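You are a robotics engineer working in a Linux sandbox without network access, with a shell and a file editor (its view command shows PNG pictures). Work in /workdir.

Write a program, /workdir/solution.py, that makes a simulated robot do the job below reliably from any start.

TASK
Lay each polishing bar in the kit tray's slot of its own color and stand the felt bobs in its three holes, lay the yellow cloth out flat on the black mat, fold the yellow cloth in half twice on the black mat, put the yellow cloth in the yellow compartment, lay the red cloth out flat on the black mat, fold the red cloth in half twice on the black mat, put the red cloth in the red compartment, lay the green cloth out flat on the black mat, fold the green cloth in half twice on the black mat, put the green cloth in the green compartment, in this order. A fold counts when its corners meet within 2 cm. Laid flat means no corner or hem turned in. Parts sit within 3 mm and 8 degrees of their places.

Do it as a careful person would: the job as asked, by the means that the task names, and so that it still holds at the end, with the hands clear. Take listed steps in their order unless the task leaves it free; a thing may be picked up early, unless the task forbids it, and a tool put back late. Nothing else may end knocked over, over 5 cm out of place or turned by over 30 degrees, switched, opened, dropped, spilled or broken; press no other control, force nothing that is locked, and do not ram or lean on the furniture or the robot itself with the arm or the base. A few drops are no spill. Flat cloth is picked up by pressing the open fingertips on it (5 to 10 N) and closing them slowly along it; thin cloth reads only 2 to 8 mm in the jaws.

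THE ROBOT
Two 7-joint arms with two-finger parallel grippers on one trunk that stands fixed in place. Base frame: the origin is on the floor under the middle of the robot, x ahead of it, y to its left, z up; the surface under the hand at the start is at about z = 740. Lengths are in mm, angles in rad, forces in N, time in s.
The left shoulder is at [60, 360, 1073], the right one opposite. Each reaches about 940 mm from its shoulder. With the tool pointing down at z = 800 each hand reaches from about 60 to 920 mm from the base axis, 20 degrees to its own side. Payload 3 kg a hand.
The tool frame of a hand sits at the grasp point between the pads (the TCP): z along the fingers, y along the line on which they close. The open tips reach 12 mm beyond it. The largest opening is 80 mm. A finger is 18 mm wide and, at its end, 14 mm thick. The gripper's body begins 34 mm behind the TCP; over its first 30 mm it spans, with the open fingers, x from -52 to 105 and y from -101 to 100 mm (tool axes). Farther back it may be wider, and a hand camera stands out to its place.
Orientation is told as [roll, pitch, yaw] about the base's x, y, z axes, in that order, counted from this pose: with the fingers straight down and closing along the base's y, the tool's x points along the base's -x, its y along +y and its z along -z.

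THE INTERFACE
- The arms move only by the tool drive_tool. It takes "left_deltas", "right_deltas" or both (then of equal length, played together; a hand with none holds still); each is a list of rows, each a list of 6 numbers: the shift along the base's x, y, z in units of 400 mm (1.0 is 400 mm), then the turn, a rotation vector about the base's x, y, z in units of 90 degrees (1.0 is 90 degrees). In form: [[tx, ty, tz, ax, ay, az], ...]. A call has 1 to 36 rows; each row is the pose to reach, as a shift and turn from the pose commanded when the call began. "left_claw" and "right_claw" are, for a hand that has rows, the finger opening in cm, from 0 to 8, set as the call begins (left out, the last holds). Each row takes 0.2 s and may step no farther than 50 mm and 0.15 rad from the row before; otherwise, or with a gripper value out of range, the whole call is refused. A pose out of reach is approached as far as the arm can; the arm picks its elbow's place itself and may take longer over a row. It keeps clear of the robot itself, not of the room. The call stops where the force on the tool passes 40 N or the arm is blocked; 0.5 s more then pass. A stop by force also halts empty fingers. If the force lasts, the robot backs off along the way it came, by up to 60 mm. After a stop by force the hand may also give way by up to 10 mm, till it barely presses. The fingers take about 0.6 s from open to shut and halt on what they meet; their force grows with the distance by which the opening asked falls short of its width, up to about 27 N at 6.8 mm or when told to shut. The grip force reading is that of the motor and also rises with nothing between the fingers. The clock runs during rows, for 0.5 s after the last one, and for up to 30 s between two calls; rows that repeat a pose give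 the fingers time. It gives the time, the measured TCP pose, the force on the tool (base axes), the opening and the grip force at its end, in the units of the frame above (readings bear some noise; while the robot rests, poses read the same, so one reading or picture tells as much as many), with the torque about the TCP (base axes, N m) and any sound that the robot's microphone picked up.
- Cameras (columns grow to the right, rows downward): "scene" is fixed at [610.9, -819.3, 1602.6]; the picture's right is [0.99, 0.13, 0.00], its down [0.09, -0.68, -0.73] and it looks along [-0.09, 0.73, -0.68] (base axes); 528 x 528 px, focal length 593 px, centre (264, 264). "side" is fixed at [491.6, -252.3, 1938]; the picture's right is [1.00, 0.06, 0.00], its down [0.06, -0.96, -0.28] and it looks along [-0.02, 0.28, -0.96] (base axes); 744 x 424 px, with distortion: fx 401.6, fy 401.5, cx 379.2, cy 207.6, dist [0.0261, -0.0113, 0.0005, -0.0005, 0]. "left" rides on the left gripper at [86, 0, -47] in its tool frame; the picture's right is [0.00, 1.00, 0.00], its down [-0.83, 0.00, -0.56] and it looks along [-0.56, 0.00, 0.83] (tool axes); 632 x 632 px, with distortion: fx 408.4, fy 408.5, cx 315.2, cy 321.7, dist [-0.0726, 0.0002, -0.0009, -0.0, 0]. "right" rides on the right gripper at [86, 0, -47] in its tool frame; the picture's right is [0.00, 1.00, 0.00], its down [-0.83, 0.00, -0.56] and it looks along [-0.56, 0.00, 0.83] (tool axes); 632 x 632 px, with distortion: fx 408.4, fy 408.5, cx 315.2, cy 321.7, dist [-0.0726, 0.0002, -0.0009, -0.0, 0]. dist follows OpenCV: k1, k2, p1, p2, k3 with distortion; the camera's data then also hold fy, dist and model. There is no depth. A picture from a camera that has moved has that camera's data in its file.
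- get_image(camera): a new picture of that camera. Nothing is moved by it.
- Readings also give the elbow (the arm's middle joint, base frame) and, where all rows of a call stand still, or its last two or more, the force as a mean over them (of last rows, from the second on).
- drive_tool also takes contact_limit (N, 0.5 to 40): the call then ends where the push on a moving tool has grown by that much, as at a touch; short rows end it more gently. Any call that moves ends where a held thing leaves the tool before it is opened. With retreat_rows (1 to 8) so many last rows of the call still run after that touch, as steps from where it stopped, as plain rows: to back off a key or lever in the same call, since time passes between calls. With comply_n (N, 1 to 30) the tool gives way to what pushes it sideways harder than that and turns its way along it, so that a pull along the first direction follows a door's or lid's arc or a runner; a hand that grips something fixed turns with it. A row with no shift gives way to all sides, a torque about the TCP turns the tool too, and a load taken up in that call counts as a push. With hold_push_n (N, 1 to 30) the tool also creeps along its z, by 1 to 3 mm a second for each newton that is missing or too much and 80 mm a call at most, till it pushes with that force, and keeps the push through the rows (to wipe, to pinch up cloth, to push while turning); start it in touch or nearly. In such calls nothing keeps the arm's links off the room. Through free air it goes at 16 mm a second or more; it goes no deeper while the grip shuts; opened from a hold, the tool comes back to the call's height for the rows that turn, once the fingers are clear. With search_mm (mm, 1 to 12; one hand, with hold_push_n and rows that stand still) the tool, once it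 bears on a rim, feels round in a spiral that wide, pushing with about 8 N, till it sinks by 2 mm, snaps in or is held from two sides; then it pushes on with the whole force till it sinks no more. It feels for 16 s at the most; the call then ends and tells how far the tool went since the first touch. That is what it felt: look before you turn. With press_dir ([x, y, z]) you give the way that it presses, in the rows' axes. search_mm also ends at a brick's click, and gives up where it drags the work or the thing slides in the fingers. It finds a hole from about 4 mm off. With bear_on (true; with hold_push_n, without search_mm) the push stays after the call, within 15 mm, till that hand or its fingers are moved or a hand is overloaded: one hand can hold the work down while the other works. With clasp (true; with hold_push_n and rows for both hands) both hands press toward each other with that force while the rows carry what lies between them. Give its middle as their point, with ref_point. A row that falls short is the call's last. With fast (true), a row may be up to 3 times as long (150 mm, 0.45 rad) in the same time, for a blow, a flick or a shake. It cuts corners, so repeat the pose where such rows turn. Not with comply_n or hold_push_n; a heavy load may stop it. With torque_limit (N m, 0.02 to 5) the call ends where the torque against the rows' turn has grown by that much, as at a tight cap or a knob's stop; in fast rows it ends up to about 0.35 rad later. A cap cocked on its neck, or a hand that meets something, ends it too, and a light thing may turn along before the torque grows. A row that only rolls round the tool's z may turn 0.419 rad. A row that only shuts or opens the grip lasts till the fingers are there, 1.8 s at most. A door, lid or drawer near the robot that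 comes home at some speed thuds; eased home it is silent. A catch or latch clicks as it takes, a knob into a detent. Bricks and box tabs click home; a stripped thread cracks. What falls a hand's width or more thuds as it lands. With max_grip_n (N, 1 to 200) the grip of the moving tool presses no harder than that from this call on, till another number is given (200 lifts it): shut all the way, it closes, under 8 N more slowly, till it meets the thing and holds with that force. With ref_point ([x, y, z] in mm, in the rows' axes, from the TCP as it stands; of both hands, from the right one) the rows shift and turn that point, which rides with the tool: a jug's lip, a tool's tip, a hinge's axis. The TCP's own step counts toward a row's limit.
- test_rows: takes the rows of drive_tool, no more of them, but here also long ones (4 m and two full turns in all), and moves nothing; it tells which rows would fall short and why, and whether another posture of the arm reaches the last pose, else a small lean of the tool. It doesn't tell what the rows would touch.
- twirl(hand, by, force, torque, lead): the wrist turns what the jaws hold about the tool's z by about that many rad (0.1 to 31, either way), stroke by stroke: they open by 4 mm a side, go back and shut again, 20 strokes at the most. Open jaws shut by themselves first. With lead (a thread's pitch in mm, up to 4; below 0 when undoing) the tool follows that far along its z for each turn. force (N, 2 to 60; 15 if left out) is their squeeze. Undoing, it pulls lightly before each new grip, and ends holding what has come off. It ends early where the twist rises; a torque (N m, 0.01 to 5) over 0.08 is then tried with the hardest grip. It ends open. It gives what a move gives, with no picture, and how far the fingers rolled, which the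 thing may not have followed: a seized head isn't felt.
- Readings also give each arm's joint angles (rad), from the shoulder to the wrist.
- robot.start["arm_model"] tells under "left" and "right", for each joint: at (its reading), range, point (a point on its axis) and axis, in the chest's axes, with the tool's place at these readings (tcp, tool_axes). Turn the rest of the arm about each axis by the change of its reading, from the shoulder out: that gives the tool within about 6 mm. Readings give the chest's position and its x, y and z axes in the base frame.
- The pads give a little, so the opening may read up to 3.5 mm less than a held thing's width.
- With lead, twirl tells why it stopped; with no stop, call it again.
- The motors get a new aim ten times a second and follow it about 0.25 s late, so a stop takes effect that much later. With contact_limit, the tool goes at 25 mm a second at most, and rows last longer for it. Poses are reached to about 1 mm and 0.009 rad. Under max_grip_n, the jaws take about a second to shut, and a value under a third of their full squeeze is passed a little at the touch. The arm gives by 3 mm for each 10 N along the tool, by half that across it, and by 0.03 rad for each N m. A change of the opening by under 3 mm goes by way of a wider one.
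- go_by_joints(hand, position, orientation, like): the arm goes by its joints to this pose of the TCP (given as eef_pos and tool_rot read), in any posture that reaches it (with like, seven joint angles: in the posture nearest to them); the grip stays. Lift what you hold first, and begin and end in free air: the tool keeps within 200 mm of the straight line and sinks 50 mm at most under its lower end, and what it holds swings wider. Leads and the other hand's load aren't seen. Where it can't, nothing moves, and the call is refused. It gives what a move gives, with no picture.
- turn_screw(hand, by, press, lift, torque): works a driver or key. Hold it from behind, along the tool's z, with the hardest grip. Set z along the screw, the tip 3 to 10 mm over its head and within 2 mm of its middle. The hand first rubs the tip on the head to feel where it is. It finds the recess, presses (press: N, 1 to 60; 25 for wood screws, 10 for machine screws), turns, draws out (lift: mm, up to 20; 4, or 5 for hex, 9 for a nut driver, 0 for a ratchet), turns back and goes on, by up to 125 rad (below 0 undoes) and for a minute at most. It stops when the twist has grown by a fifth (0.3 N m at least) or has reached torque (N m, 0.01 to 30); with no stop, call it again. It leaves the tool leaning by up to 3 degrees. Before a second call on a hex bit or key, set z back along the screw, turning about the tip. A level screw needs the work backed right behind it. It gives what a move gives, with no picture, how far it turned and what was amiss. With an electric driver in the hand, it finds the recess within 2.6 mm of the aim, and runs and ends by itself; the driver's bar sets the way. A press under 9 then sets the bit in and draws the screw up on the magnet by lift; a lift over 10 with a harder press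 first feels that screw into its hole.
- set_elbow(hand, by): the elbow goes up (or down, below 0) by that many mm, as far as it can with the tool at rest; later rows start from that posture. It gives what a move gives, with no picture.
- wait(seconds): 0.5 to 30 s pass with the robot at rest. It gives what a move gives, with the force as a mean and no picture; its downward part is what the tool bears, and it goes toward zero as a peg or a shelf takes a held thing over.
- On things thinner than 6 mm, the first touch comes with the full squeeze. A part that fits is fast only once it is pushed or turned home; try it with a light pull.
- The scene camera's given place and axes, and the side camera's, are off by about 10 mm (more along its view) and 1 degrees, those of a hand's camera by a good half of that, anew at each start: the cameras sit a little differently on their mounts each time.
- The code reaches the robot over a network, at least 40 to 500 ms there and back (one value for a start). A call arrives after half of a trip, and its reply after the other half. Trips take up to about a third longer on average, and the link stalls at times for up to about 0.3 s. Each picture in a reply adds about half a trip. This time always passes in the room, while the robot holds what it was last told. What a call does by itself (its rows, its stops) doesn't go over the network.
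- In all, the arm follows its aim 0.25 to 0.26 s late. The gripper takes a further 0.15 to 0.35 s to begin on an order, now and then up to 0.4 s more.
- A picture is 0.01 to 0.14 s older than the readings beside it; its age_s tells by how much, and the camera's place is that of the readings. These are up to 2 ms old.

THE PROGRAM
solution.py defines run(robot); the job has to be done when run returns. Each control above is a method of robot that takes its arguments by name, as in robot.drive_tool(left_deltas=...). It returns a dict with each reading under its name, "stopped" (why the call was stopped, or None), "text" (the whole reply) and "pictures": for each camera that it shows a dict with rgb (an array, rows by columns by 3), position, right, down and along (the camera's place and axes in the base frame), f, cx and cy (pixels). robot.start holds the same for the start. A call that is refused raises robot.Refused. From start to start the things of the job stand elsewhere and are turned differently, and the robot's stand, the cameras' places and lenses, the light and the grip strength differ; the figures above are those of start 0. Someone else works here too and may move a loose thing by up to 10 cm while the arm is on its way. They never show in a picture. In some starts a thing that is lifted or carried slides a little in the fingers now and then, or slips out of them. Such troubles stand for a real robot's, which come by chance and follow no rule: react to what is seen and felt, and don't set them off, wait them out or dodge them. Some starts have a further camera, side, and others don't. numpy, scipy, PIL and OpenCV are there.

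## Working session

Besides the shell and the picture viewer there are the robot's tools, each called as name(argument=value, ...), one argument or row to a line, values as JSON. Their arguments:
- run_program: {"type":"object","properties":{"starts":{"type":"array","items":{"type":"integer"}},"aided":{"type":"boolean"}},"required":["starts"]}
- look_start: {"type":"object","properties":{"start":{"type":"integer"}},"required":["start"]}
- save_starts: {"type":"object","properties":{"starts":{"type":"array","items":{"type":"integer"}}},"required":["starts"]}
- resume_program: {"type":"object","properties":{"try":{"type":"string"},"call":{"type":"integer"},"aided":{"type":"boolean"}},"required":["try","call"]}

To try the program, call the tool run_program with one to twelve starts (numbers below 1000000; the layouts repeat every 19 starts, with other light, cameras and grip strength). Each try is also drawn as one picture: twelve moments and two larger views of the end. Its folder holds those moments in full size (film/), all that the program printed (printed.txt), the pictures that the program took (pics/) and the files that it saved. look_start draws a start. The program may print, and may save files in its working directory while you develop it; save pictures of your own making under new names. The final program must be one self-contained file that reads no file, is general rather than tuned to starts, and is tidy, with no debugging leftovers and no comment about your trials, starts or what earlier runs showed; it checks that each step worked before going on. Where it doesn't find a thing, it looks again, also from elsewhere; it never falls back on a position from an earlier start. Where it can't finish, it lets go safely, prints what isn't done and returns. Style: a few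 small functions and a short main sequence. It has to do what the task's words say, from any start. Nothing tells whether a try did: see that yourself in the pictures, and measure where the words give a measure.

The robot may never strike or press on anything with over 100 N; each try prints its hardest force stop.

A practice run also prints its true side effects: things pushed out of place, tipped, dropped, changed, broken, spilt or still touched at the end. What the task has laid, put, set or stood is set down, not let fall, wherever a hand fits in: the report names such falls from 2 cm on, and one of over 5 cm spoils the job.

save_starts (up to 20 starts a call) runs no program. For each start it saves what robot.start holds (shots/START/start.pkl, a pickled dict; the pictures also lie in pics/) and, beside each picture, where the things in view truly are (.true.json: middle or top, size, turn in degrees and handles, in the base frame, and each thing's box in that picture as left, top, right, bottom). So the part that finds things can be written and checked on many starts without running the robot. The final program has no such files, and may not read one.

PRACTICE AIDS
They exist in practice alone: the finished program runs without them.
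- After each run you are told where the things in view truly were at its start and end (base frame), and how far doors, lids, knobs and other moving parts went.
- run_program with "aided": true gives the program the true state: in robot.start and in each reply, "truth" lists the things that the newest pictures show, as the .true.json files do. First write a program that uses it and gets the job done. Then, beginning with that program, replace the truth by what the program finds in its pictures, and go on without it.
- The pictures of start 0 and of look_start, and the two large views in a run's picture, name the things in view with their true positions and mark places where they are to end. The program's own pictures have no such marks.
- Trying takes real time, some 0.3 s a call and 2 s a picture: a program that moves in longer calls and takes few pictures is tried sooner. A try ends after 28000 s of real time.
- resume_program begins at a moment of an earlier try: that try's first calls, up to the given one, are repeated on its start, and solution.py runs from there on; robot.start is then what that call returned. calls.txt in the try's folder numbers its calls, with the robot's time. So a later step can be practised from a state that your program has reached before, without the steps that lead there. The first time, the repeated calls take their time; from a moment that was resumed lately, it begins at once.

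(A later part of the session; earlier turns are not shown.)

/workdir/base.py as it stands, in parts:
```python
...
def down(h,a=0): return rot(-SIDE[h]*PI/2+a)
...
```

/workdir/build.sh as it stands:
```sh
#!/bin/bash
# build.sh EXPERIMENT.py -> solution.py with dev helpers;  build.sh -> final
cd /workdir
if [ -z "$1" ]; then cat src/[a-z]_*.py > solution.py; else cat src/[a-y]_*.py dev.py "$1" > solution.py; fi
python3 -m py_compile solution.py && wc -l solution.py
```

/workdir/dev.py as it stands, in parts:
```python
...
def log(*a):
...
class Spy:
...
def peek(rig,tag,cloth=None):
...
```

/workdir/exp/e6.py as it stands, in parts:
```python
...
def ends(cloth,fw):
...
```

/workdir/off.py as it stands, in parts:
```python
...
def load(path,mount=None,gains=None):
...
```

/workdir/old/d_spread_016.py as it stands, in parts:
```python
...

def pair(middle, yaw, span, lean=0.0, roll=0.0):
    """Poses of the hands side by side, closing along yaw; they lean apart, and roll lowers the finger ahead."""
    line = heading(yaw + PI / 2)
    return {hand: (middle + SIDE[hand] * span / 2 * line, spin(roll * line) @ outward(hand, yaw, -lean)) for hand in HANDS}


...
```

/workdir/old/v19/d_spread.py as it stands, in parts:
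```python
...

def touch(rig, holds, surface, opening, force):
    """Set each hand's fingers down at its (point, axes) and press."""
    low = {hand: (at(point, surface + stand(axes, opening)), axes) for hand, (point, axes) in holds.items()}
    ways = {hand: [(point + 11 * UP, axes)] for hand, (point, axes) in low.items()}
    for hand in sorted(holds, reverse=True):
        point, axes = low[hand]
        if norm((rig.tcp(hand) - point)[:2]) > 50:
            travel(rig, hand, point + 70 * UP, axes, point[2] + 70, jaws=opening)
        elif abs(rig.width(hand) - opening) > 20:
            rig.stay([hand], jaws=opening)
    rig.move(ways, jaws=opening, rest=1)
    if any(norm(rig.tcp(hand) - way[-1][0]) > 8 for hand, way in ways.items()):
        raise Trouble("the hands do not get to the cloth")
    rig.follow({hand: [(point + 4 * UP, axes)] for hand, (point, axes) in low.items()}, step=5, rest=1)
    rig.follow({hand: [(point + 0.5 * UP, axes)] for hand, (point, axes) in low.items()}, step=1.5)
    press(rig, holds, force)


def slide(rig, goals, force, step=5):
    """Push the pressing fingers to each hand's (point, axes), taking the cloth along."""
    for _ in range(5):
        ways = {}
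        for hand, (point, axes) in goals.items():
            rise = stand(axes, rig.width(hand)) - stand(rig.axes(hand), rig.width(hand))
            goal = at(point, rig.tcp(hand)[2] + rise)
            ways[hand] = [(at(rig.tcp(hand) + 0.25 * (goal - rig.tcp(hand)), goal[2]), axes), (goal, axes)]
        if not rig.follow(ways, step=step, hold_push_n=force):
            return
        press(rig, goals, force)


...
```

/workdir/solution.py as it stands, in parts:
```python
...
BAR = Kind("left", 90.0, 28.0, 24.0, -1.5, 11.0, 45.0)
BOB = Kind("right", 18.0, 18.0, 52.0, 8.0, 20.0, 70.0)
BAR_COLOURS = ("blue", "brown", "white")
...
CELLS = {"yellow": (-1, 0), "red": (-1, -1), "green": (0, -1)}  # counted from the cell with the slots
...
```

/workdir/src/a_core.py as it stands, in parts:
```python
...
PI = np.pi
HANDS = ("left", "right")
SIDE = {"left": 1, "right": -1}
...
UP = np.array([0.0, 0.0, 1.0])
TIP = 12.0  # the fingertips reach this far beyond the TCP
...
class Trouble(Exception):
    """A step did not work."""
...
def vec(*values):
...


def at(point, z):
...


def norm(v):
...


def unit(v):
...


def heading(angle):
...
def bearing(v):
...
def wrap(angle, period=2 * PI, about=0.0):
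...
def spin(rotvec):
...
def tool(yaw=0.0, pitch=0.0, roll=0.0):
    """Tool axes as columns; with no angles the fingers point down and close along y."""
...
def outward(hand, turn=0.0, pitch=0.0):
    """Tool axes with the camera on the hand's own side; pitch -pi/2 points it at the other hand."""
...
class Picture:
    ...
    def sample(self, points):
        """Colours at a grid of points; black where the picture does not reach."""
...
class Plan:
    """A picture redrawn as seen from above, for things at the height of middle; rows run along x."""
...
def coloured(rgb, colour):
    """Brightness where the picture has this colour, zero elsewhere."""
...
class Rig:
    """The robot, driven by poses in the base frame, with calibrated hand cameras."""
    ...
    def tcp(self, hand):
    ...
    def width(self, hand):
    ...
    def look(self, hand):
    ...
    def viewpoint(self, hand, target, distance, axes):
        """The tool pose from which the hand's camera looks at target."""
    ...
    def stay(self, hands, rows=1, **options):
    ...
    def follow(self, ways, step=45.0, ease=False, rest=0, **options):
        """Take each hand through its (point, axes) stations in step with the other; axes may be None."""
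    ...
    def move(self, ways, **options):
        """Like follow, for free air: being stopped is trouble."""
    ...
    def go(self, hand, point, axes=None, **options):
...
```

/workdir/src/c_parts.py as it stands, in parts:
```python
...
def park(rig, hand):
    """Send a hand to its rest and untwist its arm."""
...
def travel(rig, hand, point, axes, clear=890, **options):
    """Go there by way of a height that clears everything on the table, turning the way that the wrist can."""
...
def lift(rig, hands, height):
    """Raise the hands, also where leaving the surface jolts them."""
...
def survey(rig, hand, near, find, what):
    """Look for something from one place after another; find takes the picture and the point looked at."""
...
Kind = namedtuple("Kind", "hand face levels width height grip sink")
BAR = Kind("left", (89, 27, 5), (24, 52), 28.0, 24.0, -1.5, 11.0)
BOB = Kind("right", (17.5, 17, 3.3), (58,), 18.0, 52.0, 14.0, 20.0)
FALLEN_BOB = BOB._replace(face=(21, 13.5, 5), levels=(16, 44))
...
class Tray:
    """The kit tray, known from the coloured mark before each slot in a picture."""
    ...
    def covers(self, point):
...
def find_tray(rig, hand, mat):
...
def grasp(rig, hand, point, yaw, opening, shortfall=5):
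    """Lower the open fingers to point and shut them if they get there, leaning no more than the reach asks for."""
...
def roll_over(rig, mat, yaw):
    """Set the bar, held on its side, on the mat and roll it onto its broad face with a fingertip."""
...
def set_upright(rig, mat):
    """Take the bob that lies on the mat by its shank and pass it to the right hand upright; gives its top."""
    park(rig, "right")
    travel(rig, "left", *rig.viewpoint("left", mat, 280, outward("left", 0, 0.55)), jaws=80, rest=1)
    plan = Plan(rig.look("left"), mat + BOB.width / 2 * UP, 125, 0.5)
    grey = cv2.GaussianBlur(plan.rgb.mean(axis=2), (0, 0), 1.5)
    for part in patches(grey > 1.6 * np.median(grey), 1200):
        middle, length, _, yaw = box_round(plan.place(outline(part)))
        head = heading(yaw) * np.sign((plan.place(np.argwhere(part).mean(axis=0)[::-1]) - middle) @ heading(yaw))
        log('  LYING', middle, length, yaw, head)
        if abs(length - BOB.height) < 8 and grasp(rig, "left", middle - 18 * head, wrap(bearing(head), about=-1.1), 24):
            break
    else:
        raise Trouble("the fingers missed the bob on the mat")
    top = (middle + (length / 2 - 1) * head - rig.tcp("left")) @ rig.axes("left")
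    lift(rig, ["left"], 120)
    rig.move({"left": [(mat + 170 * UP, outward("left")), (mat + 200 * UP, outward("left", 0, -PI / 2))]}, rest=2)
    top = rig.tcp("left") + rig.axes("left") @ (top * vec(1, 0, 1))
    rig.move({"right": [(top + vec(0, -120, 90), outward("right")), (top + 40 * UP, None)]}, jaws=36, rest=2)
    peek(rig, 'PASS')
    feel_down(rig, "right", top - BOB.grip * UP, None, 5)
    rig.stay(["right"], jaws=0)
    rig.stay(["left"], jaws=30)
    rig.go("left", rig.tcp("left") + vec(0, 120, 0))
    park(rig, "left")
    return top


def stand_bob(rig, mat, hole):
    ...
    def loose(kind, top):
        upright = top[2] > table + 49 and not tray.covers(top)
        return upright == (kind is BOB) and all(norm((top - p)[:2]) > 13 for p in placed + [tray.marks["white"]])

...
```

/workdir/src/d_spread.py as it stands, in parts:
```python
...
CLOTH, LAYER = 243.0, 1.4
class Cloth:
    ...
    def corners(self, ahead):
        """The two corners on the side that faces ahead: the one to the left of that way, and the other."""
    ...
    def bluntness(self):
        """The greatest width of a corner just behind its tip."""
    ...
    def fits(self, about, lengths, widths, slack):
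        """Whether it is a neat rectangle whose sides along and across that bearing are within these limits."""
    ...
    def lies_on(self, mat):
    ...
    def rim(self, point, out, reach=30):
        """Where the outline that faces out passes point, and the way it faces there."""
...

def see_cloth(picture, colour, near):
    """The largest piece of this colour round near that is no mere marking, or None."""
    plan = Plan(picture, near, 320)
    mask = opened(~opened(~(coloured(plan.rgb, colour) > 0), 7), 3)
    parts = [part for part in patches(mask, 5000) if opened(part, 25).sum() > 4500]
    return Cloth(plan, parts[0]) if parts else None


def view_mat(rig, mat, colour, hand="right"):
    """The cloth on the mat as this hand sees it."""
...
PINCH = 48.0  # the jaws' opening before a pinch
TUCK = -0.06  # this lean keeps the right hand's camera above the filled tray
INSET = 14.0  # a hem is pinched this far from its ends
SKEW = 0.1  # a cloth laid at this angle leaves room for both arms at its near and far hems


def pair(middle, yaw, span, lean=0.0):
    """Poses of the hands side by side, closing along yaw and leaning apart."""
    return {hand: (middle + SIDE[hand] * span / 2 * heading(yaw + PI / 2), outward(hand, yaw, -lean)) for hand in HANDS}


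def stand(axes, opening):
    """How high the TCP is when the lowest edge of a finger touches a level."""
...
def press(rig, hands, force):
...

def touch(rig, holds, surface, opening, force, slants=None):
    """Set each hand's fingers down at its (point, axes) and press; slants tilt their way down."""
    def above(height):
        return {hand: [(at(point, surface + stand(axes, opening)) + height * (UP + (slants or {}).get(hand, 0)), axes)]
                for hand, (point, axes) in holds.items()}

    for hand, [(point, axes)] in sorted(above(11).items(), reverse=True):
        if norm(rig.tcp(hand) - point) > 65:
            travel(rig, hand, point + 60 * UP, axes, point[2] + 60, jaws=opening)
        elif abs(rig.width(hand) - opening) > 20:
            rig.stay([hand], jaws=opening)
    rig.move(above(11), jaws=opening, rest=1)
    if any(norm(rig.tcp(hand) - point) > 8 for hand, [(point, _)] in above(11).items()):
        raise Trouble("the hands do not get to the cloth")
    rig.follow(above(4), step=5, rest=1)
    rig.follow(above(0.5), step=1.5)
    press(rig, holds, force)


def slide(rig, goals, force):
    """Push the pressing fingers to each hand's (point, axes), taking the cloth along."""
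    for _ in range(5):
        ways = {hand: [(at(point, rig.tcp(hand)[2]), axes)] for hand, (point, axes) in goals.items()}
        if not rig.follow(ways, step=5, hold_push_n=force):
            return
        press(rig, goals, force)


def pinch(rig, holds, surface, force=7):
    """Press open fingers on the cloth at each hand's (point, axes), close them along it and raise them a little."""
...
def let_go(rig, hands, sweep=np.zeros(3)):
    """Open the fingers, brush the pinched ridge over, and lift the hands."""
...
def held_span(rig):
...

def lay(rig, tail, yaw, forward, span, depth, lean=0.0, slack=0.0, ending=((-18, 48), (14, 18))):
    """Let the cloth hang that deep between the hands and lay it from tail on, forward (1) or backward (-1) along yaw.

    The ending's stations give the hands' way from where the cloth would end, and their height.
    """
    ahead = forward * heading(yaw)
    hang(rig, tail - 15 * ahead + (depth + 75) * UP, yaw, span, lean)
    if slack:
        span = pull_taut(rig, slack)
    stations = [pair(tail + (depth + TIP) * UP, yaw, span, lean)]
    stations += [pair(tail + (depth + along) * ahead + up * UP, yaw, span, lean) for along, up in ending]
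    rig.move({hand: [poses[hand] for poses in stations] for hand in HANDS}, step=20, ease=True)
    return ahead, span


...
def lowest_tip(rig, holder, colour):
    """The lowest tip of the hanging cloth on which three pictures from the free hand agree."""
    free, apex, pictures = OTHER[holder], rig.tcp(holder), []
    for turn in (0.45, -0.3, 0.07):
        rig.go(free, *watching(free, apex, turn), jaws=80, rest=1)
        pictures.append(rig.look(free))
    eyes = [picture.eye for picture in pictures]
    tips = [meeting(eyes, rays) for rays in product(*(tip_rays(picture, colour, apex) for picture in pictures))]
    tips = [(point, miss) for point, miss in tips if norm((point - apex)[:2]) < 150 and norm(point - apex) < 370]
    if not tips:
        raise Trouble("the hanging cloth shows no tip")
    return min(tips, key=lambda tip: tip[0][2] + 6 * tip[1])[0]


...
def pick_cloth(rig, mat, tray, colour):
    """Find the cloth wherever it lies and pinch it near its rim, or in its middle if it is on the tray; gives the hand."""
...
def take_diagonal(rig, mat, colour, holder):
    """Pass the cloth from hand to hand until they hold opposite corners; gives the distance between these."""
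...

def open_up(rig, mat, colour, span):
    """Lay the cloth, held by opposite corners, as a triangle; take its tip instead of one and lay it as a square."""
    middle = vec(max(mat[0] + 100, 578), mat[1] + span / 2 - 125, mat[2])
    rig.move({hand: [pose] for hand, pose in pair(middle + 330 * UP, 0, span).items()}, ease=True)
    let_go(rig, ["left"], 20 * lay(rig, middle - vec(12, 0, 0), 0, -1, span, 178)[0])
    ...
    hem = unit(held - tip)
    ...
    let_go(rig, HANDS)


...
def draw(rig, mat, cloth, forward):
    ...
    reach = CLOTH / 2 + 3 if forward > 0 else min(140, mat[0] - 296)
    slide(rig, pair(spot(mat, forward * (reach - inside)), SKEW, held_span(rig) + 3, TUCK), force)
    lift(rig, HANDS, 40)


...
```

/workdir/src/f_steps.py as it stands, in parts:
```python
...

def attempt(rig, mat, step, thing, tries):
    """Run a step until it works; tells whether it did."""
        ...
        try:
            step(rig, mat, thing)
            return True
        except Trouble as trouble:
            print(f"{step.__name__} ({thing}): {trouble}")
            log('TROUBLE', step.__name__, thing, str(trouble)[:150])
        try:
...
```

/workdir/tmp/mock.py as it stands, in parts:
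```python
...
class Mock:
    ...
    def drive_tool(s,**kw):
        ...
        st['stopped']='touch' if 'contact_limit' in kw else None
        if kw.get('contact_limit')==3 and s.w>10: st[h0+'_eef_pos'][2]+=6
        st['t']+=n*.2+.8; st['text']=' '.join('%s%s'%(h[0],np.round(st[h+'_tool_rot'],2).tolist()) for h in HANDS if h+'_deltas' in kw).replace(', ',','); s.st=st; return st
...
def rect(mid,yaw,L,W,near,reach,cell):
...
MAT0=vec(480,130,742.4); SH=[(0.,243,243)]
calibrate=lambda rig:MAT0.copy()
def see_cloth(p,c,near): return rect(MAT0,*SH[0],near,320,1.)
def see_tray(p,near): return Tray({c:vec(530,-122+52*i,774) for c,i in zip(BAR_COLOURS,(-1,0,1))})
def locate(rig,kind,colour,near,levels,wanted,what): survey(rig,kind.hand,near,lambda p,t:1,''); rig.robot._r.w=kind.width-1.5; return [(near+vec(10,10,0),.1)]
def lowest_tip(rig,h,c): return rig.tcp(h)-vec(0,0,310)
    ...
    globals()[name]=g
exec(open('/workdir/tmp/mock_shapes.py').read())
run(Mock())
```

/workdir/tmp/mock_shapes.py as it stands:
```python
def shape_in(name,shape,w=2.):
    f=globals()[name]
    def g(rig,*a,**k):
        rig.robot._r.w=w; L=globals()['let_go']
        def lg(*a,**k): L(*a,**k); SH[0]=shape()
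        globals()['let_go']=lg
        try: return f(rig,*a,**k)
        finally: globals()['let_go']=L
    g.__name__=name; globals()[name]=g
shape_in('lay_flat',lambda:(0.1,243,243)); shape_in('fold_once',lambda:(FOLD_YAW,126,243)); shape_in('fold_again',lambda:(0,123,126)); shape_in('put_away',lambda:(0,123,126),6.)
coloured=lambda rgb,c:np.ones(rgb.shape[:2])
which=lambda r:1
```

View /workdir/tmp/m.png

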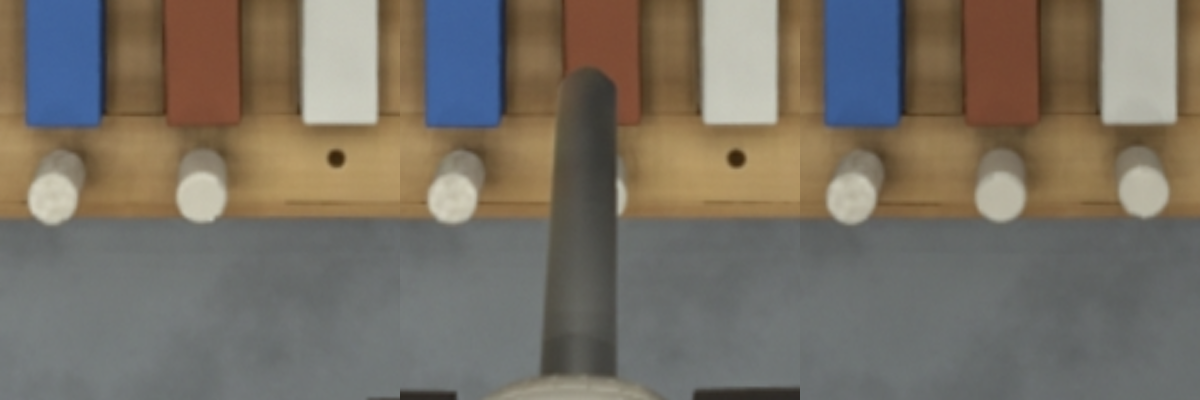

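```bash
cd /workdir && python3 - <<'E'
import re
p='src/c_parts.py'; s=open(p).read()
s=s.replace('BOB = Kind("right", (17.5, 17, 3.3), (58,),','BOB = Kind("right", (16.5, 16, 3.2), (58, 82),')
s=s.replace('upright = top[2] > table + 49 and not tray.covers(top)','upright = top[2] > table + (76 if tray.covers(top) else 48)')
open(p,'w').write(s)

p='src/d_spread.py'; s=open(p).read()
s=s.replace('''def see_cloth(picture, colour, near):
    """The largest piece of this colour round near that is no mere marking, or None."""
    plan = Plan(picture, near, 320)''','''def see_cloth(picture, colour, near, reach=320):
    """The largest piece of this colour round near that is no mere marking, or None."""
    plan = Plan(picture, near, reach)''')
s=s.replace('''def pair(middle, yaw, span, lean=0.0):
    """Poses of the hands side by side, closing along yaw and leaning apart."""
    return {hand: (middle + SIDE[hand] * span / 2 * heading(yaw + PI / 2), outward(hand, yaw, -lean)) for hand in HANDS}
''','''def pair(middle, yaw, span, lean=0.0, roll=0.0):
    """Poses of the hands side by side, closing along yaw, leaning apart and with the fingers rolled backward."""
    across = heading(yaw + PI / 2)
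    return {hand: (middle + SIDE[hand] * span / 2 * across, spin(roll * across) @ outward(hand, yaw, -lean)) for hand in HANDS}
''')
s=s.replace("slack=0.0, ending=((-18, 48), (14, 18))):","slack=0.0, ending=((-18, 48), (14, 18)), roll=0.0):")
s=s.replace("up * UP, yaw, span, lean) for along","up * UP, yaw, span, lean, roll) for along")
i=s.index('def open_up(')
s=s[:i]+'''def lay_over_edge(rig, mat, span, depth, slack):
    """Lay the cloth toward the robot and let the held hem fall open over the table's edge."""
    drag = 45
    lay(rig, mat + vec(depth + drag - 182, -28, 0), 0, -1, span, depth, TUCK, slack, ((drag - 32, 48), (drag, 24)), 0.2)
    let_go(rig, HANDS, vec(-16, 0, 0))


def open_up(rig, mat, colour, span):
    """Lay the cloth, held by opposite corners, as a triangle; take its tip instead of one and lay it as a square."""
    middle = vec(max(mat[0] + 100, 578), mat[1] + span / 2 - 125, mat[2])
    rig.move({hand: [pose] for hand, pose in pair(middle + 330 * UP, 0, span).items()}, ease=True)
    let_go(rig, ["left"], 20 * lay(rig, middle - vec(12, 0, 0), 0, -1, span, 178)[0])
    cloth, held = view_mat(rig, mat, colour, "left"), at(rig.tcp("right"), mat[2] + 2)
    tip = max(cloth.edge, key=lambda p: p[0] - 0.5 * abs(norm(p - held) - 235))
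    hem = unit(held - tip)
    inward = np.cross(UP, hem) * np.sign(np.cross(UP, hem) @ (cloth.middle - tip))
    pinch(rig, {"left": (tip + 36 * inward + 20 * hem, outward("left", wrap(bearing(inward), PI)))}, mat[2])
    if EDGE:
        return lay_over_edge(rig, mat, 208, 200, 30)
    lay(rig, mat + vec(143, -10, 0), 0, -1, 208, 200, slack=30, ending=((0, 48), (18, 24)))
    let_go(rig, HANDS)


def hem_holds(ends, inside):
    """Poses of the hands at a hem's left and right ends, shifted that far ahead."""
    yaw = bearing(ends[0] - ends[1]) - PI / 2
    return pair(sum(ends) / 2 + inside * heading(yaw), yaw, norm(ends[0] - ends[1]) - 2 * INSET, TUCK)


def spot(mat, ahead=0.0):
    """A point on the line along which a cloth is laid out."""
    return mat + vec(0, -6, 0) + ahead * heading(SKEW)


def lay_anew(rig, mat, cloth):
    """Lift the cloth by its far hem and lay it down forward; this hem ends folded under."""
    tab, drag = 8, 50
    pinch(rig, hem_holds(cloth.corners(heading(cloth.yaw(0))), -tab - PINCH / 2), mat[2])
    depth = CLOTH - tab - PINCH
    if EDGE:
        return lay_over_edge(rig, mat, held_span(rig) - 4, depth, 24)
    ahead, _ = lay(rig, spot(mat, 146 - depth - drag), SKEW, 1, held_span(rig) - 4, depth, TUCK, slack=24,
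                   ending=((drag - 32, 48), (drag, 18)))
    let_go(rig, HANDS, 22 * ahead)


def draw(rig, mat, cloth, forward):
    """Press the corners of the far (1) or near (-1) hem with shut fingers and draw that hem out."""
    inside, force = 18, 5
    holds = hem_holds(cloth.corners(forward * heading(cloth.yaw(0)))[::forward], -forward * inside)
    touch(rig, holds, mat[2], 4, force)
    reach = CLOTH / 2 + 3 if forward > 0 else min(184, mat[0] - 262)
    slide(rig, pair(spot(mat, forward * (reach - inside)), SKEW * (forward > 0), held_span(rig) + 3, TUCK), force)
    lift(rig, HANDS, 40)


def lay_flat(rig, mat, tray, colour):
    """Spread the cloth on the mat; gives it as it lies."""
    open_up(rig, mat, colour, take_diagonal(rig, mat, colour, pick_cloth(rig, mat, tray, colour)))
    cloth = view_mat(rig, mat, colour)
    for again in range(4):
        if again:
            lay_anew(rig, mat, cloth)
            cloth = view_mat(rig, mat, colour)
        if cloth.share < 0.5:
            break
        for forward in (1,) if EDGE else (-1, 1) if again else ():
            draw(rig, mat, cloth, forward)
            cloth = view_mat(rig, mat, colour)
            log('   BL', cloth.bluntness())
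        log('FLAT?', again, cloth.share)
        if cloth.fits(0, (234, 255), (234, 255), 9) and cloth.bluntness() < 15 and cloth.lies_on(mat):
            log('FLAT!', again)
            return cloth
        if cloth.share < 0.55:
            break
    raise Trouble("the cloth does not lie flat")
'''
s=s.replace('''def touch(rig, holds, surface, opening, force, slants=None):
    """Set each hand's fingers down at its (point, axes) and press; slants tilt their way down."""
    def above(height):
        return {hand: [(at(point, surface + stand(axes, opening)) + height * (UP + (slants or {}).get(hand, 0)), axes)]
                for hand, (point, axes) in holds.items()}
''','''def touch(rig, holds, surface, opening, force):
    """Set each hand's fingers down at its (point, axes) and press."""
    def above(height):
        return {hand: [(at(point, surface + stand(axes, opening) + height), axes)] for hand, (point, axes) in holds.items()}
''')
s=s.replace('SKEW = 0.1 ','EDGE = True\nSKEW = 0.1 ')
open(p,'w').write(s)
E
cat > src/e_fold.py <<'E'


# ---------------------------------------------------------------- folding and putting away

HALF_DROP = (CLOTH - PINCH) / 2  # each half hangs this deep from a pinch on the middle line
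FOLD_YAW = PI / 4  # the first fold is laid this way, so that both arms reach the second
LEAN = 0.15  # the hands lean apart by this much to stand close together
BARE = 14.0  # so much of the lower layer is bared for the fingers to stand on


def fold_once(rig, mat, colour, cloth):
    """Lift the cloth by the middles of its far and near hems and lay the two halves down as one."""
    across, points = heading(cloth.yaw(0)), {}
    for hand in HANDS:
        point, out = cloth.rim(sum(cloth.corners(SIDE[hand] * across)) / 2, SIDE[hand] * across)
        points[hand] = point - (INSET - 1) * out + 2 * np.cross(UP, across)
    yaw = bearing(points["left"] - points["right"]) - PI / 2
    pinch(rig, {hand: (point, outward(hand, yaw, -0.1)) for hand, point in points.items()}, mat[2])
    ahead, _ = lay(rig, mat - 66 * heading(FOLD_YAW), FOLD_YAW, 1, held_span(rig) - 2, HALF_DROP, 0.1, slack=12)
    let_go(rig, HANDS, 22 * ahead)
    cloth = view_mat(rig, mat, colour)
    if not (cloth.fits(FOLD_YAW, (108, 130), (234, 261), 14) and cloth.lies_on(mat)):
        raise Trouble("the first fold is not neat")
    return cloth


def close_view(rig, colour, hem, out):
    """Where the cloth's outline passes near hem, seen from just above it."""
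    travel(rig, "right", hem + 100 * UP, outward("right", bearing(out) + PI / 2, -LEAN), hem[2] + 100, jaws=PINCH, rest=2)
    cloth = see_cloth(rig.look("right"), colour, hem, 80)
    if not cloth:
        raise Trouble("the cloth is not on the mat")
    return cloth.rim(hem, out, 36)[0]


def bare_lower_hem(rig, mat, colour, hem, out):
    """Push the upper layer back from the middle of the open side; gives where the lower hem lies."""
    axes, bared = outward("right", bearing(out) + PI / 2), 0.0
    hem = close_view(rig, colour, hem, out)
    for _ in range(3):
        start, push = hem - (22 + bared) * out, BARE - bared
        touch(rig, {"right": (start, axes)}, mat[2] + LAYER, PINCH + 12, 4)
        slide(rig, {"right": (start - push * out, axes)}, 4, 3)
        lift(rig, ["right"], 20)
        was, hem = hem, close_view(rig, colour, hem, out)
        bared += max(push - (was - hem) @ out, 0)
        log('BARED', push, (was - hem) @ out, bared)
        if bared > BARE - 4:
            break
    return hem


def fold_again(rig, mat, colour, cloth):
    """Lift the folded cloth by the middles of its crease and of its lower hem and lay the two halves down as one."""
    out = -heading(cloth.yaw(FOLD_YAW))
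    hem, out = cloth.rim(sum(cloth.corners(out)) / 2 - 2 * np.cross(UP, out), out, 50)
    crease, yaw = cloth.rim(hem - CLOTH / 2 * out, -out, 40)[0], bearing(out) + PI / 2
    hem = bare_lower_hem(rig, mat, colour, at(hem, mat[2] + LAYER / 2), out)
    pinch(rig, {"left": (crease + 9 * out, outward("left", yaw, -LEAN)), "right": (hem - 2 * out, outward("right", yaw, -LEAN))},
          mat[2] + LAYER / 2)
    peek(rig, 'Q', (colour, hem, out))
    let_go(rig, HANDS, 22 * lay(rig, mat + vec(-45, 12, 0), 0, 1, held_span(rig), HALF_DROP, LEAN)[0])
    cloth = view_mat(rig, mat, colour)
    peek(rig, 'PACKET', cloth)
    if not cloth.fits(0, (106, 140), (106, 140), 18):
        raise Trouble("the second fold is not neat")
    return cloth


OPENING, THICK, GIVE = 50.0, 4.2, 0.0


def clamp_crease(rig, mat, cloth, force=10):
    """Close the right hand over the packet's far crease, the finger on top standing still; tells if all layers are held."""
    ahead, opening, thick = heading(cloth.yaw(0)), OPENING, THICK
    edge, out = cloth.rim(sum(cloth.corners(ahead)) / 2, ahead)
    first, across = edge - (opening / 2 - 4) * out, np.cross(UP, out)

    def pose(gap):
        roll = spin(min(thick / (gap + 14), 0.2) * across)
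        return at(first - (opening - max(gap, 8)) / 2 * out, rig.tcp("right")[2]), roll @ outward("right", bearing(out))

    touch(rig, {"right": pose(opening)}, mat[2] + 1, opening, force)
    for _ in range(4):
        lever = -1000 * vec(*rig.state["right_ft_torque"]) @ across / force
        log('LEVER', thick, lever)
        if abs(lever + GIVE) < 12:
            break
        thick -= 0.6 * np.sign(lever + GIVE)
        rig.follow({"right": [pose(opening)]}, rest=3, hold_push_n=force)
    peek(rig, 'C')
    for gap in np.linspace(opening, 0, 8)[1:]:
        rig.follow({"right": [pose(gap)]}, step=2.5, jaws=gap, hold_push_n=force)
        if 10 < gap < 30:
            peek(rig, 'C')
    rig.stay(["right"], jaws=0)
    peek(rig, 'C')
    log('CLAMP', rig.width('right'))
    if rig.width("right") > 4.2:
        return True
    rig.stay(["right"], jaws=opening, hold_push_n=5)
    lift(rig, ["right"], 60)
    return False


def put_away(rig, mat, colour, cloth):
    """Lift the packet by its crease and lay it into its compartment."""
    floor = find_tray(rig, "right", mat).floors[colour]
    for _ in range(3):
        if clamp_crease(rig, mat, cloth):
            break
        cloth = view_mat(rig, mat, colour)
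    else:
        raise Trouble("the fingers missed the folded cloth")
    depth, tail = 122 - OPENING + 6, floor - vec(70, 0, 0)
    lift(rig, ["right"], 25)
    high = rig.tcp("right") + vec(-40, 0, depth + 60)
    rig.move({"right": [(high, outward("right"))]}, step=25, ease=True, rest=2)
    peek(rig, 'HANG')
    if rig.width("right") < 3:
        raise Trouble("the folded cloth slipped out of the fingers")
    rig.move({"right": [(at(tail, high[2]), None)]}, step=25, ease=True, rest=2)
    rig.move({"right": [(tail + vec(0, 0, depth + TIP), None), (tail + vec(depth - 14, 0, 48), None),
                        (tail + vec(depth + 14, 0, 26), None)]}, step=15, ease=True)
    peek(rig, 'C')
    let_go(rig, ["right"], vec(16, 0, 0))
    rig.go("right", *rig.viewpoint("right", floor, 330, tool(0, 0.55)), jaws=80, rest=1)
    plan = Plan(rig.look("right"), floor + 6 * UP, 100)
    inside = coloured(plan.rgb, colour)[55:145, 55:145] > 0
    log('STOWED', float(inside.mean()))
    if inside.mean() < 0.8:
        raise Trouble("the cloth does not lie in its compartment")


def pack_cloth(rig, mat, tray, colour):
    cloth = lay_flat(rig, mat, tray, colour)
    put_away(rig, mat, colour, fold_again(rig, mat, colour, fold_once(rig, mat, colour, cloth)))
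E
python3 - <<'E'
p='/workdir/src/d_spread.py'; s=open(p).read()
s=s.replace('def slide(rig, goals, force):','def slide(rig, goals, force, step=5):').replace('rig.follow(ways, step=5, hold_push_n=force)','rig.follow(ways, step=step, hold_push_n=force)')
open(p,'w').write(s)
p='/workdir/src/f_steps.py'; s=open(p).read()
s=s.replace('def attempt(rig, mat, step, thing, tries):','def attempt(rig, mat, tries, step, *things):').replace('step(rig, mat, thing)','step(rig, mat, *things)').replace('({thing})','({things[-1]})').replace("step.__name__, thing,","step.__name__, things[-1],")
open(p,'w').write(s)
E
grep -h "clamp_crease" runs/020_start20/log.txt | head -14 | cut -c1-170
```

```text
t769 put_away/clamp_crease/touch/travel n12 r[539.3,148.9,829.8] F[0,1,-1] w50.0 g0 
t770 put_away/clamp_crease/touch n3 r[537.6,145.8,768.3] F[0,1,0] w50.0 g0 
t771 put_away/clamp_crease/touch n2 r[535.9,147.5,765.3] F[0,0,0] w50.0 g0 
t773 put_away/clamp_crease/touch n4 r[534.5,147.1,761.6] F[0,0,0] w50.0 g0 
t774 put_away/clamp_crease/touch/press n3 r[533.6,147.0,758.7] F[-4,-5,12] w49.1 g0 T[25,-2] 
t775 put_away/clamp_crease n1 r[534.4,146.9,758.5] F[-3,-4,10] w42.8 g0 T[21,6] 
t776 put_away/clamp_crease n2 r[533.0,147.2,758.3] F[6,-1,7] w34.0 g3 T[32,11] 
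t778 put_away/clamp_crease n3 r[524.3,147.0,759.3] F[2,-5,10] w31.6 g0 T[31,-1] 
t780 put_away/clamp_crease n1 r[523.3,147.0,759.0] F[3,-4,11] w21.8 g1 T[26,10] 
t781 put_away/clamp_crease n2 r[518.3,147.3,759.5] F[2,-6,9] w17.7 g0 T[26,0] 
t782 put_away/clamp_crease n1 r[517.5,147.9,758.8] F[5,-1,9] w7.8 g2 T[17,-1] 
t784 put_away/clamp_crease n1 r[513.1,147.4,758.6] F[0,-3,10] w3.1 g27 T[1,5] 
t785 put_away/clamp_crease n1 r[513.1,147.4,758.6] F[-1,-4,9] w3.1 g27 
t786 put_away/clamp_crease n1 r[505.9,149.6,763.8] F[0,1,1] w48.6 g2 T[-3,6] stopped in row 1 (right hand): the force on the tool passed its limit at 51 N (the readings a
```

```bash
cd /workdir && python3 - <<'E'
import pickle
p='/workdir/src/d_spread.py'; s=open(p).read()
s=s.replace('SKEW * (forward > 0), held_span','SKEW, held_span').replace('mat + vec(depth + drag - 182, -28, 0)','mat + vec(depth + drag - 182, -20, 0)').replace('return mat + vec(0, -6, 0) + ahead','return mat + vec(0, -10 if EDGE else -6, 0) + ahead')
open(p,'w').write(s)
p='/workdir/src/e_fold.py'; s=open(p).read()
s=s.replace('''    rig.stay(["right"], jaws=opening, hold_push_n=5)
    lift(rig, ["right"], 60)
''','''    lift(rig, ["right"], 8)
    let_go(rig, ["right"], 22 * out)
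''')
open(p,'w').write(s)
F=[round(float(pickle.load(open(f'shots/{k}/start.pkl','rb'))['pictures']['left']['f']),2) for k in range(19)]
open('exp/e12.py','w').write('FS=%s\n'%F+'''
_peek=peek
def peek(rig,tag,x=None):
    if tag=='Q':
        colour,q,n=x; lift(rig,HANDS,45); p=rig.look('right')
        pts=q-n*np.arange(3,12)[:,None,None]+np.cross(UP,n)*np.arange(-10,10)[:,None]
        log('UNDER',float((coloured(p.sample(pts),colour)>0).mean()))
    elif tag in('C','PASS'): rig.look('right')
    elif tag=='HANG':
        log('HANGW',rig.width('right'))
        rig.go('left',*rig.viewpoint('left',rig.tcp('right')-50*UP,300,outward('left',-.9,-.5)),rest=1); rig.look('left'); park(rig,'left')
    else: _peek(rig,tag,x)
_li=lower_into; DROPS=[]
def lower_into(rig,kind,place,axes):
    if DROPS and kind is BOB:
        d=DROPS.pop(0)
        if d is not None:
            rig.go(kind.hand,place+d); rig.stay([kind.hand],jaws=50); log('DROPPED',d); raise Trouble('dropped')
    return _li(rig,kind,place,axes)
def parts(rig,mat,w):
    rng=np.random.default_rng(w); d=lambda:vec(rng.uniform(-30,80),rng.uniform(-60,60),45)
    DROPS[:]=[d(),None,None,d()]
    if w%2:
        _,top,yaw=locate(rig,[BAR],'blue',mat+vec(220,-90,-3),lambda k,t:t[1]>mat[1]-160,'bar')[0]
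        grasp(rig,'left',top-BAR.grip*UP,wrap(yaw,PI),37); roll_over(rig,mat,yaw); peek(rig,'RESULT')
    for c in BAR_COLOURS: log('DONE',c,attempt(rig,mat,4,lay_bar,c))
    for k in range(3): log('DONE',k,attempt(rig,mat,4,stand_bob,k))
def run(robot):
    global EDGE,SKEW,OPENING,GIVE
    robot=Spy(robot); rig=Rig(robot); w=which(robot); log('layout',w)
    try:
        mat=calibrate(rig); log('mat',mat)
        if abs(FS[w]-robot.start['pictures']['left']['f'])>.02: return parts(rig,mat,w)
        tray=find_tray(rig,'right',mat); EDGE=w in(0,2,4,6,8,15); SKEW=0 if EDGE else .1
        for i,c in enumerate(CELLS):
            OPENING,GIVE=((50,12),(62,12),(50,24))[(w//2+i)%3]
            log('VARIANT',c,EDGE,OPENING,GIVE); ok=False
            for k in range(3):
                if rig.state['t']>900: break
                ok=attempt(rig,mat,1,pack_cloth,tray,c)
                if ok: break
            log('DONE',c,ok)
            if not ok: break
        for h in HANDS: park(rig,h)
    except Exception: log(traceback.format_exc())
''')
p='tmp/mock.py'; s=open(p).read()
s=s.replace("def see_cloth(p,c,near): return rect(MAT0,*SH[0],near,320,1.)","def see_cloth(p,c,near,reach=320): return rect(MAT0,*SH[0],near,reach,1.)")
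s=s.replace("Tray({c:vec(530","Tray(p,{c:vec(530")
s=s.replace("def locate(rig,kind,colour,near,levels,wanted,what): survey(rig,kind.hand,near,lambda p,t:1,''); rig.robot._r.w=kind.width-1.5; return [(near+vec(10,10,0),.1)]",
"NL=[0]\ndef locate(rig,kinds,colour,near,wanted,what):\n    NL[0]+=1; kind=kinds[NL[0]%len(kinds)]; survey(rig,kind.hand,near,lambda p,t:1,''); rig.robot._r.w=kind.width-1.5; wanted(kind,near); return [(kind,near+vec(10,10,kind.levels[0]),.1)]\nTray.filled=lambda s,k,seat:'seat_part' in [f.name for f in traceback.extract_stack()]")
s=s.replace("if kw.get('contact_limit')==3 and s.w>10: st[h0+'_eef_pos'][2]+=6","if kw.get('contact_limit')==2.5 and s.w>10: st[h0+'_eef_pos'][2]+=12")
open(p,'w').write(s)
open('tmp/mock_shapes.py','a').write('''
if 'parts' in sys.argv:
    FS[1]=0
    _pa=patches
    def patches(m,least=20):
        if least!=1200: return _pa(m,least)
        m=np.zeros(m.shape,bool); m[200:304,244:256]=1; m[200:248,232:268]=1; return [m]
else: FS[1]=FS[0]
if 'edge' in sys.argv: which=lambda r:0
''')
E
./build.sh exp/e12.py && for v in parts edge f; do ./py tmp/mock.py $v; echo "== $v"; grep -E "TROUBLE|DONE|Error|line |DEPTH|FLAT|BARED" /tmp/mock/log.txt | head -30; tail -1 /tmp/mock/log.txt | cut -c1-100; done
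```

```text
1338 solution.py
stand_bob (0): dropped
stand_bob (2): dropped
== parts
  DEPTH 4 0.00 [0.0,0.0,17.0]
DONE blue True
  DEPTH 4 0.00 [0.0,0.0,17.0]
DONE brown True
  DEPTH 4 0.00 [0.0,0.0,17.0]
DONE white True
TROUBLE stand_bob 0 dropped
  DEPTH 4 0.00 [0.0,0.0,26.0]
DONE 0 True
  DEPTH 4 0.00 [0.0,0.0,26.0]
DONE 1 True
TROUBLE stand_bob 2 dropped
  DEPTH 4 0.00 [0.0,0.0,26.0]
DONE 2 True
DONE 2 True
== edge
FLAT? 0 1.00
FLAT! 0
BARED 14.00 0.00 14.00
DONE yellow True
FLAT? 0 1.00
FLAT! 0
BARED 14.00 0.00 14.00
DONE red True
FLAT? 0 1.00
FLAT! 0
BARED 14.00 0.00 14.00
DONE green True
t723 park n12 r[430.0,-430.0,1060.0] F[0,0,0] w80.0 g0  r[0.0,0.0,1.57]
== f
FLAT? 0 1.00
FLAT! 0
BARED 14.00 0.00 14.00
DONE yellow True
FLAT? 0 1.00
FLAT! 0
BARED 14.00 0.00 14.00
DONE red True
FLAT? 0 1.00
FLAT! 0
BARED 14.00 0.00 14.00
DONE green True
t666 park n12 r[430.0,-430.0,1060.0] F[0,0,0] w80.0 g0  r[0.0,0.0,1.57]solution.py:239: UserWarning: Gimbal lock detected. Setting third angle to zero since it is not possible to uniquely determine all angles.
solution.py:239: UserWarning: Gimbal lock detected. Setting third angle to zero since it is not possible to uniquely determine all angles.
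solution.py:239: UserWarning: Gimbal lock detected. Setting third angle to zero since it is not possible to uniquely determine all angles.
```

```bash
cd /workdir && ./py tmp/mock.py parts 2>/dev/null; grep -A26 -m1 FALLEN /tmp/mock/log.txt | cut -c1-150
```

```text
stand_bob (0): dropped
stand_bob (2): dropped
  FALLEN 0 0 16.50
t125 parts/stand_bob/fetch_fallen/set_down/travel n20 r[480.0,130.0,778.4] F[0,0,0] w16.5 g0  r[0.0,0.0,-0.0]
t127 parts/stand_bob/fetch_fallen/set_down/feel_down n7 r[480.0,130.0,744.4] F[0,0,0] w16.5 g0 touch r[0.0,0.0,0.0]
t128 parts/stand_bob/fetch_fallen/set_down/release n1 r[480.0,130.0,744.4] F[0,0,0] w28.0 g0  r[0.0,0.0,0.0]
t130 rts/stand_bob/fetch_fallen/set_down/release/lift n4 r[480.0,130.0,814.4] F[0,0,0] w28.0 g0  r[0.0,0.0,0.0]
t134 parts/stand_bob/set_upright/park n15 r[430.0,-430.0,1060.0] F[0,0,0] w28.0 g0  r[0.0,0.0,1.57]
t136 parts/stand_bob/set_upright/travel n9 l[480.5,95.3,937.9] F[0,1,-1] w80.0 g0  l[-0.0,0.55,-1.57]
  pic 16 left parts/stand_bob/set_upright
  LYING [480.8,129.8,751.4] 51.50 0.00 [-1.0,-0.0,-0.0]
t140 parts/stand_bob/set_upright/grasp/travel n15 l[498.8,129.8,787.4] F[0,1,-1] w24.0 g0  l[0.0,0.0,-3.14]
t143 parts/stand_bob/set_upright/grasp/feel_down n8 l[498.8,129.8,751.4] F[0,1,-1] w24.0 g0 touch l[0.0,0.0,-3.14]
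t144 parts/stand_bob/set_upright/grasp n1 l[498.8,129.8,752.4] F[0,1,-1] w16.5 g0  l[0.0,0.0,-3.14]
t146 parts/stand_bob/set_upright/lift n6 l[498.8,129.8,872.4] F[0,1,-1] w16.5 g0  l[0.0,0.0,-3.14]
t151 parts/stand_bob/set_upright n25 l[480.0,130.0,942.4] F[0,1,-1] w16.5 g0  l[-1.57,-1.57,0.0]
t155 parts/stand_bob/set_upright n15 r[480.0,129.0,1025.1] F[0,0,0] w36.0 g0  r[0.0,0.0,1.57]
  pic 17 right parts/stand_bob/set_upright/peek
t158 parts/stand_bob/set_upright/feel_down n11 r[480.0,129.0,971.1] F[0,0,0] w36.0 g0 touch r[0.0,0.0,1.57]
t159 parts/stand_bob/set_upright n1 r[480.0,129.0,971.1] F[0,0,0] w16.5 g0  r[0.0,0.0,1.57]
t160 parts/stand_bob/set_upright n1 l[480.0,130.0,942.4] F[0,1,-1] w30.0 g0  l[-1.57,-1.57,0.0]
t162 parts/stand_bob/set_upright n3 l[480.0,250.0,942.4] F[0,1,-1] w30.0 g0  l[-1.57,-1.57,0.0]
t165 parts/stand_bob/set_upright/park n12 l[430.0,430.0,1060.0] F[0,1,-1] w30.0 g0  l[0.0,-0.0,-1.57]
t166 parts/stand_bob/seat_part/lift n4 r[480.0,129.0,1031.1] F[0,0,0] w16.5 g0  r[0.0,0.0,1.57]
t171 parts/stand_bob/seat_part n17 r[585.0,-122.0,854.0] F[0,0,0] w16.5 g0  r[0.0,0.0,0.0]
  pic 18 right parts/stand_bob/seat_part
t172 parts/stand_bob/seat_part n3 r[656.0,-174.0,854.0] F[0,0,0] w16.5 g0  r[0.0,0.0,0.0]
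t173 parts/stand_bob/seat_part/lower_into n2 r[682.3,-119.9,857.0] F[0,0,0] w16.5 g0  r[0.0,0.0,0.0]
t174 parts/stand_bob/seat_part/lower_into n1 r[682.3,-119.9,857.0] F[0,0,0] w50.0 g0  r[0.0,0.0,0.0]
```

```bash
cd /workdir && sed -i 's/wrap(bearing(head), about=-1.1), 24):/wrap(bearing(head), about=-1.1), 24, 9):/' src/c_parts.py && ./build.sh exp/e12.py
```

```text
1338 solution.py
```

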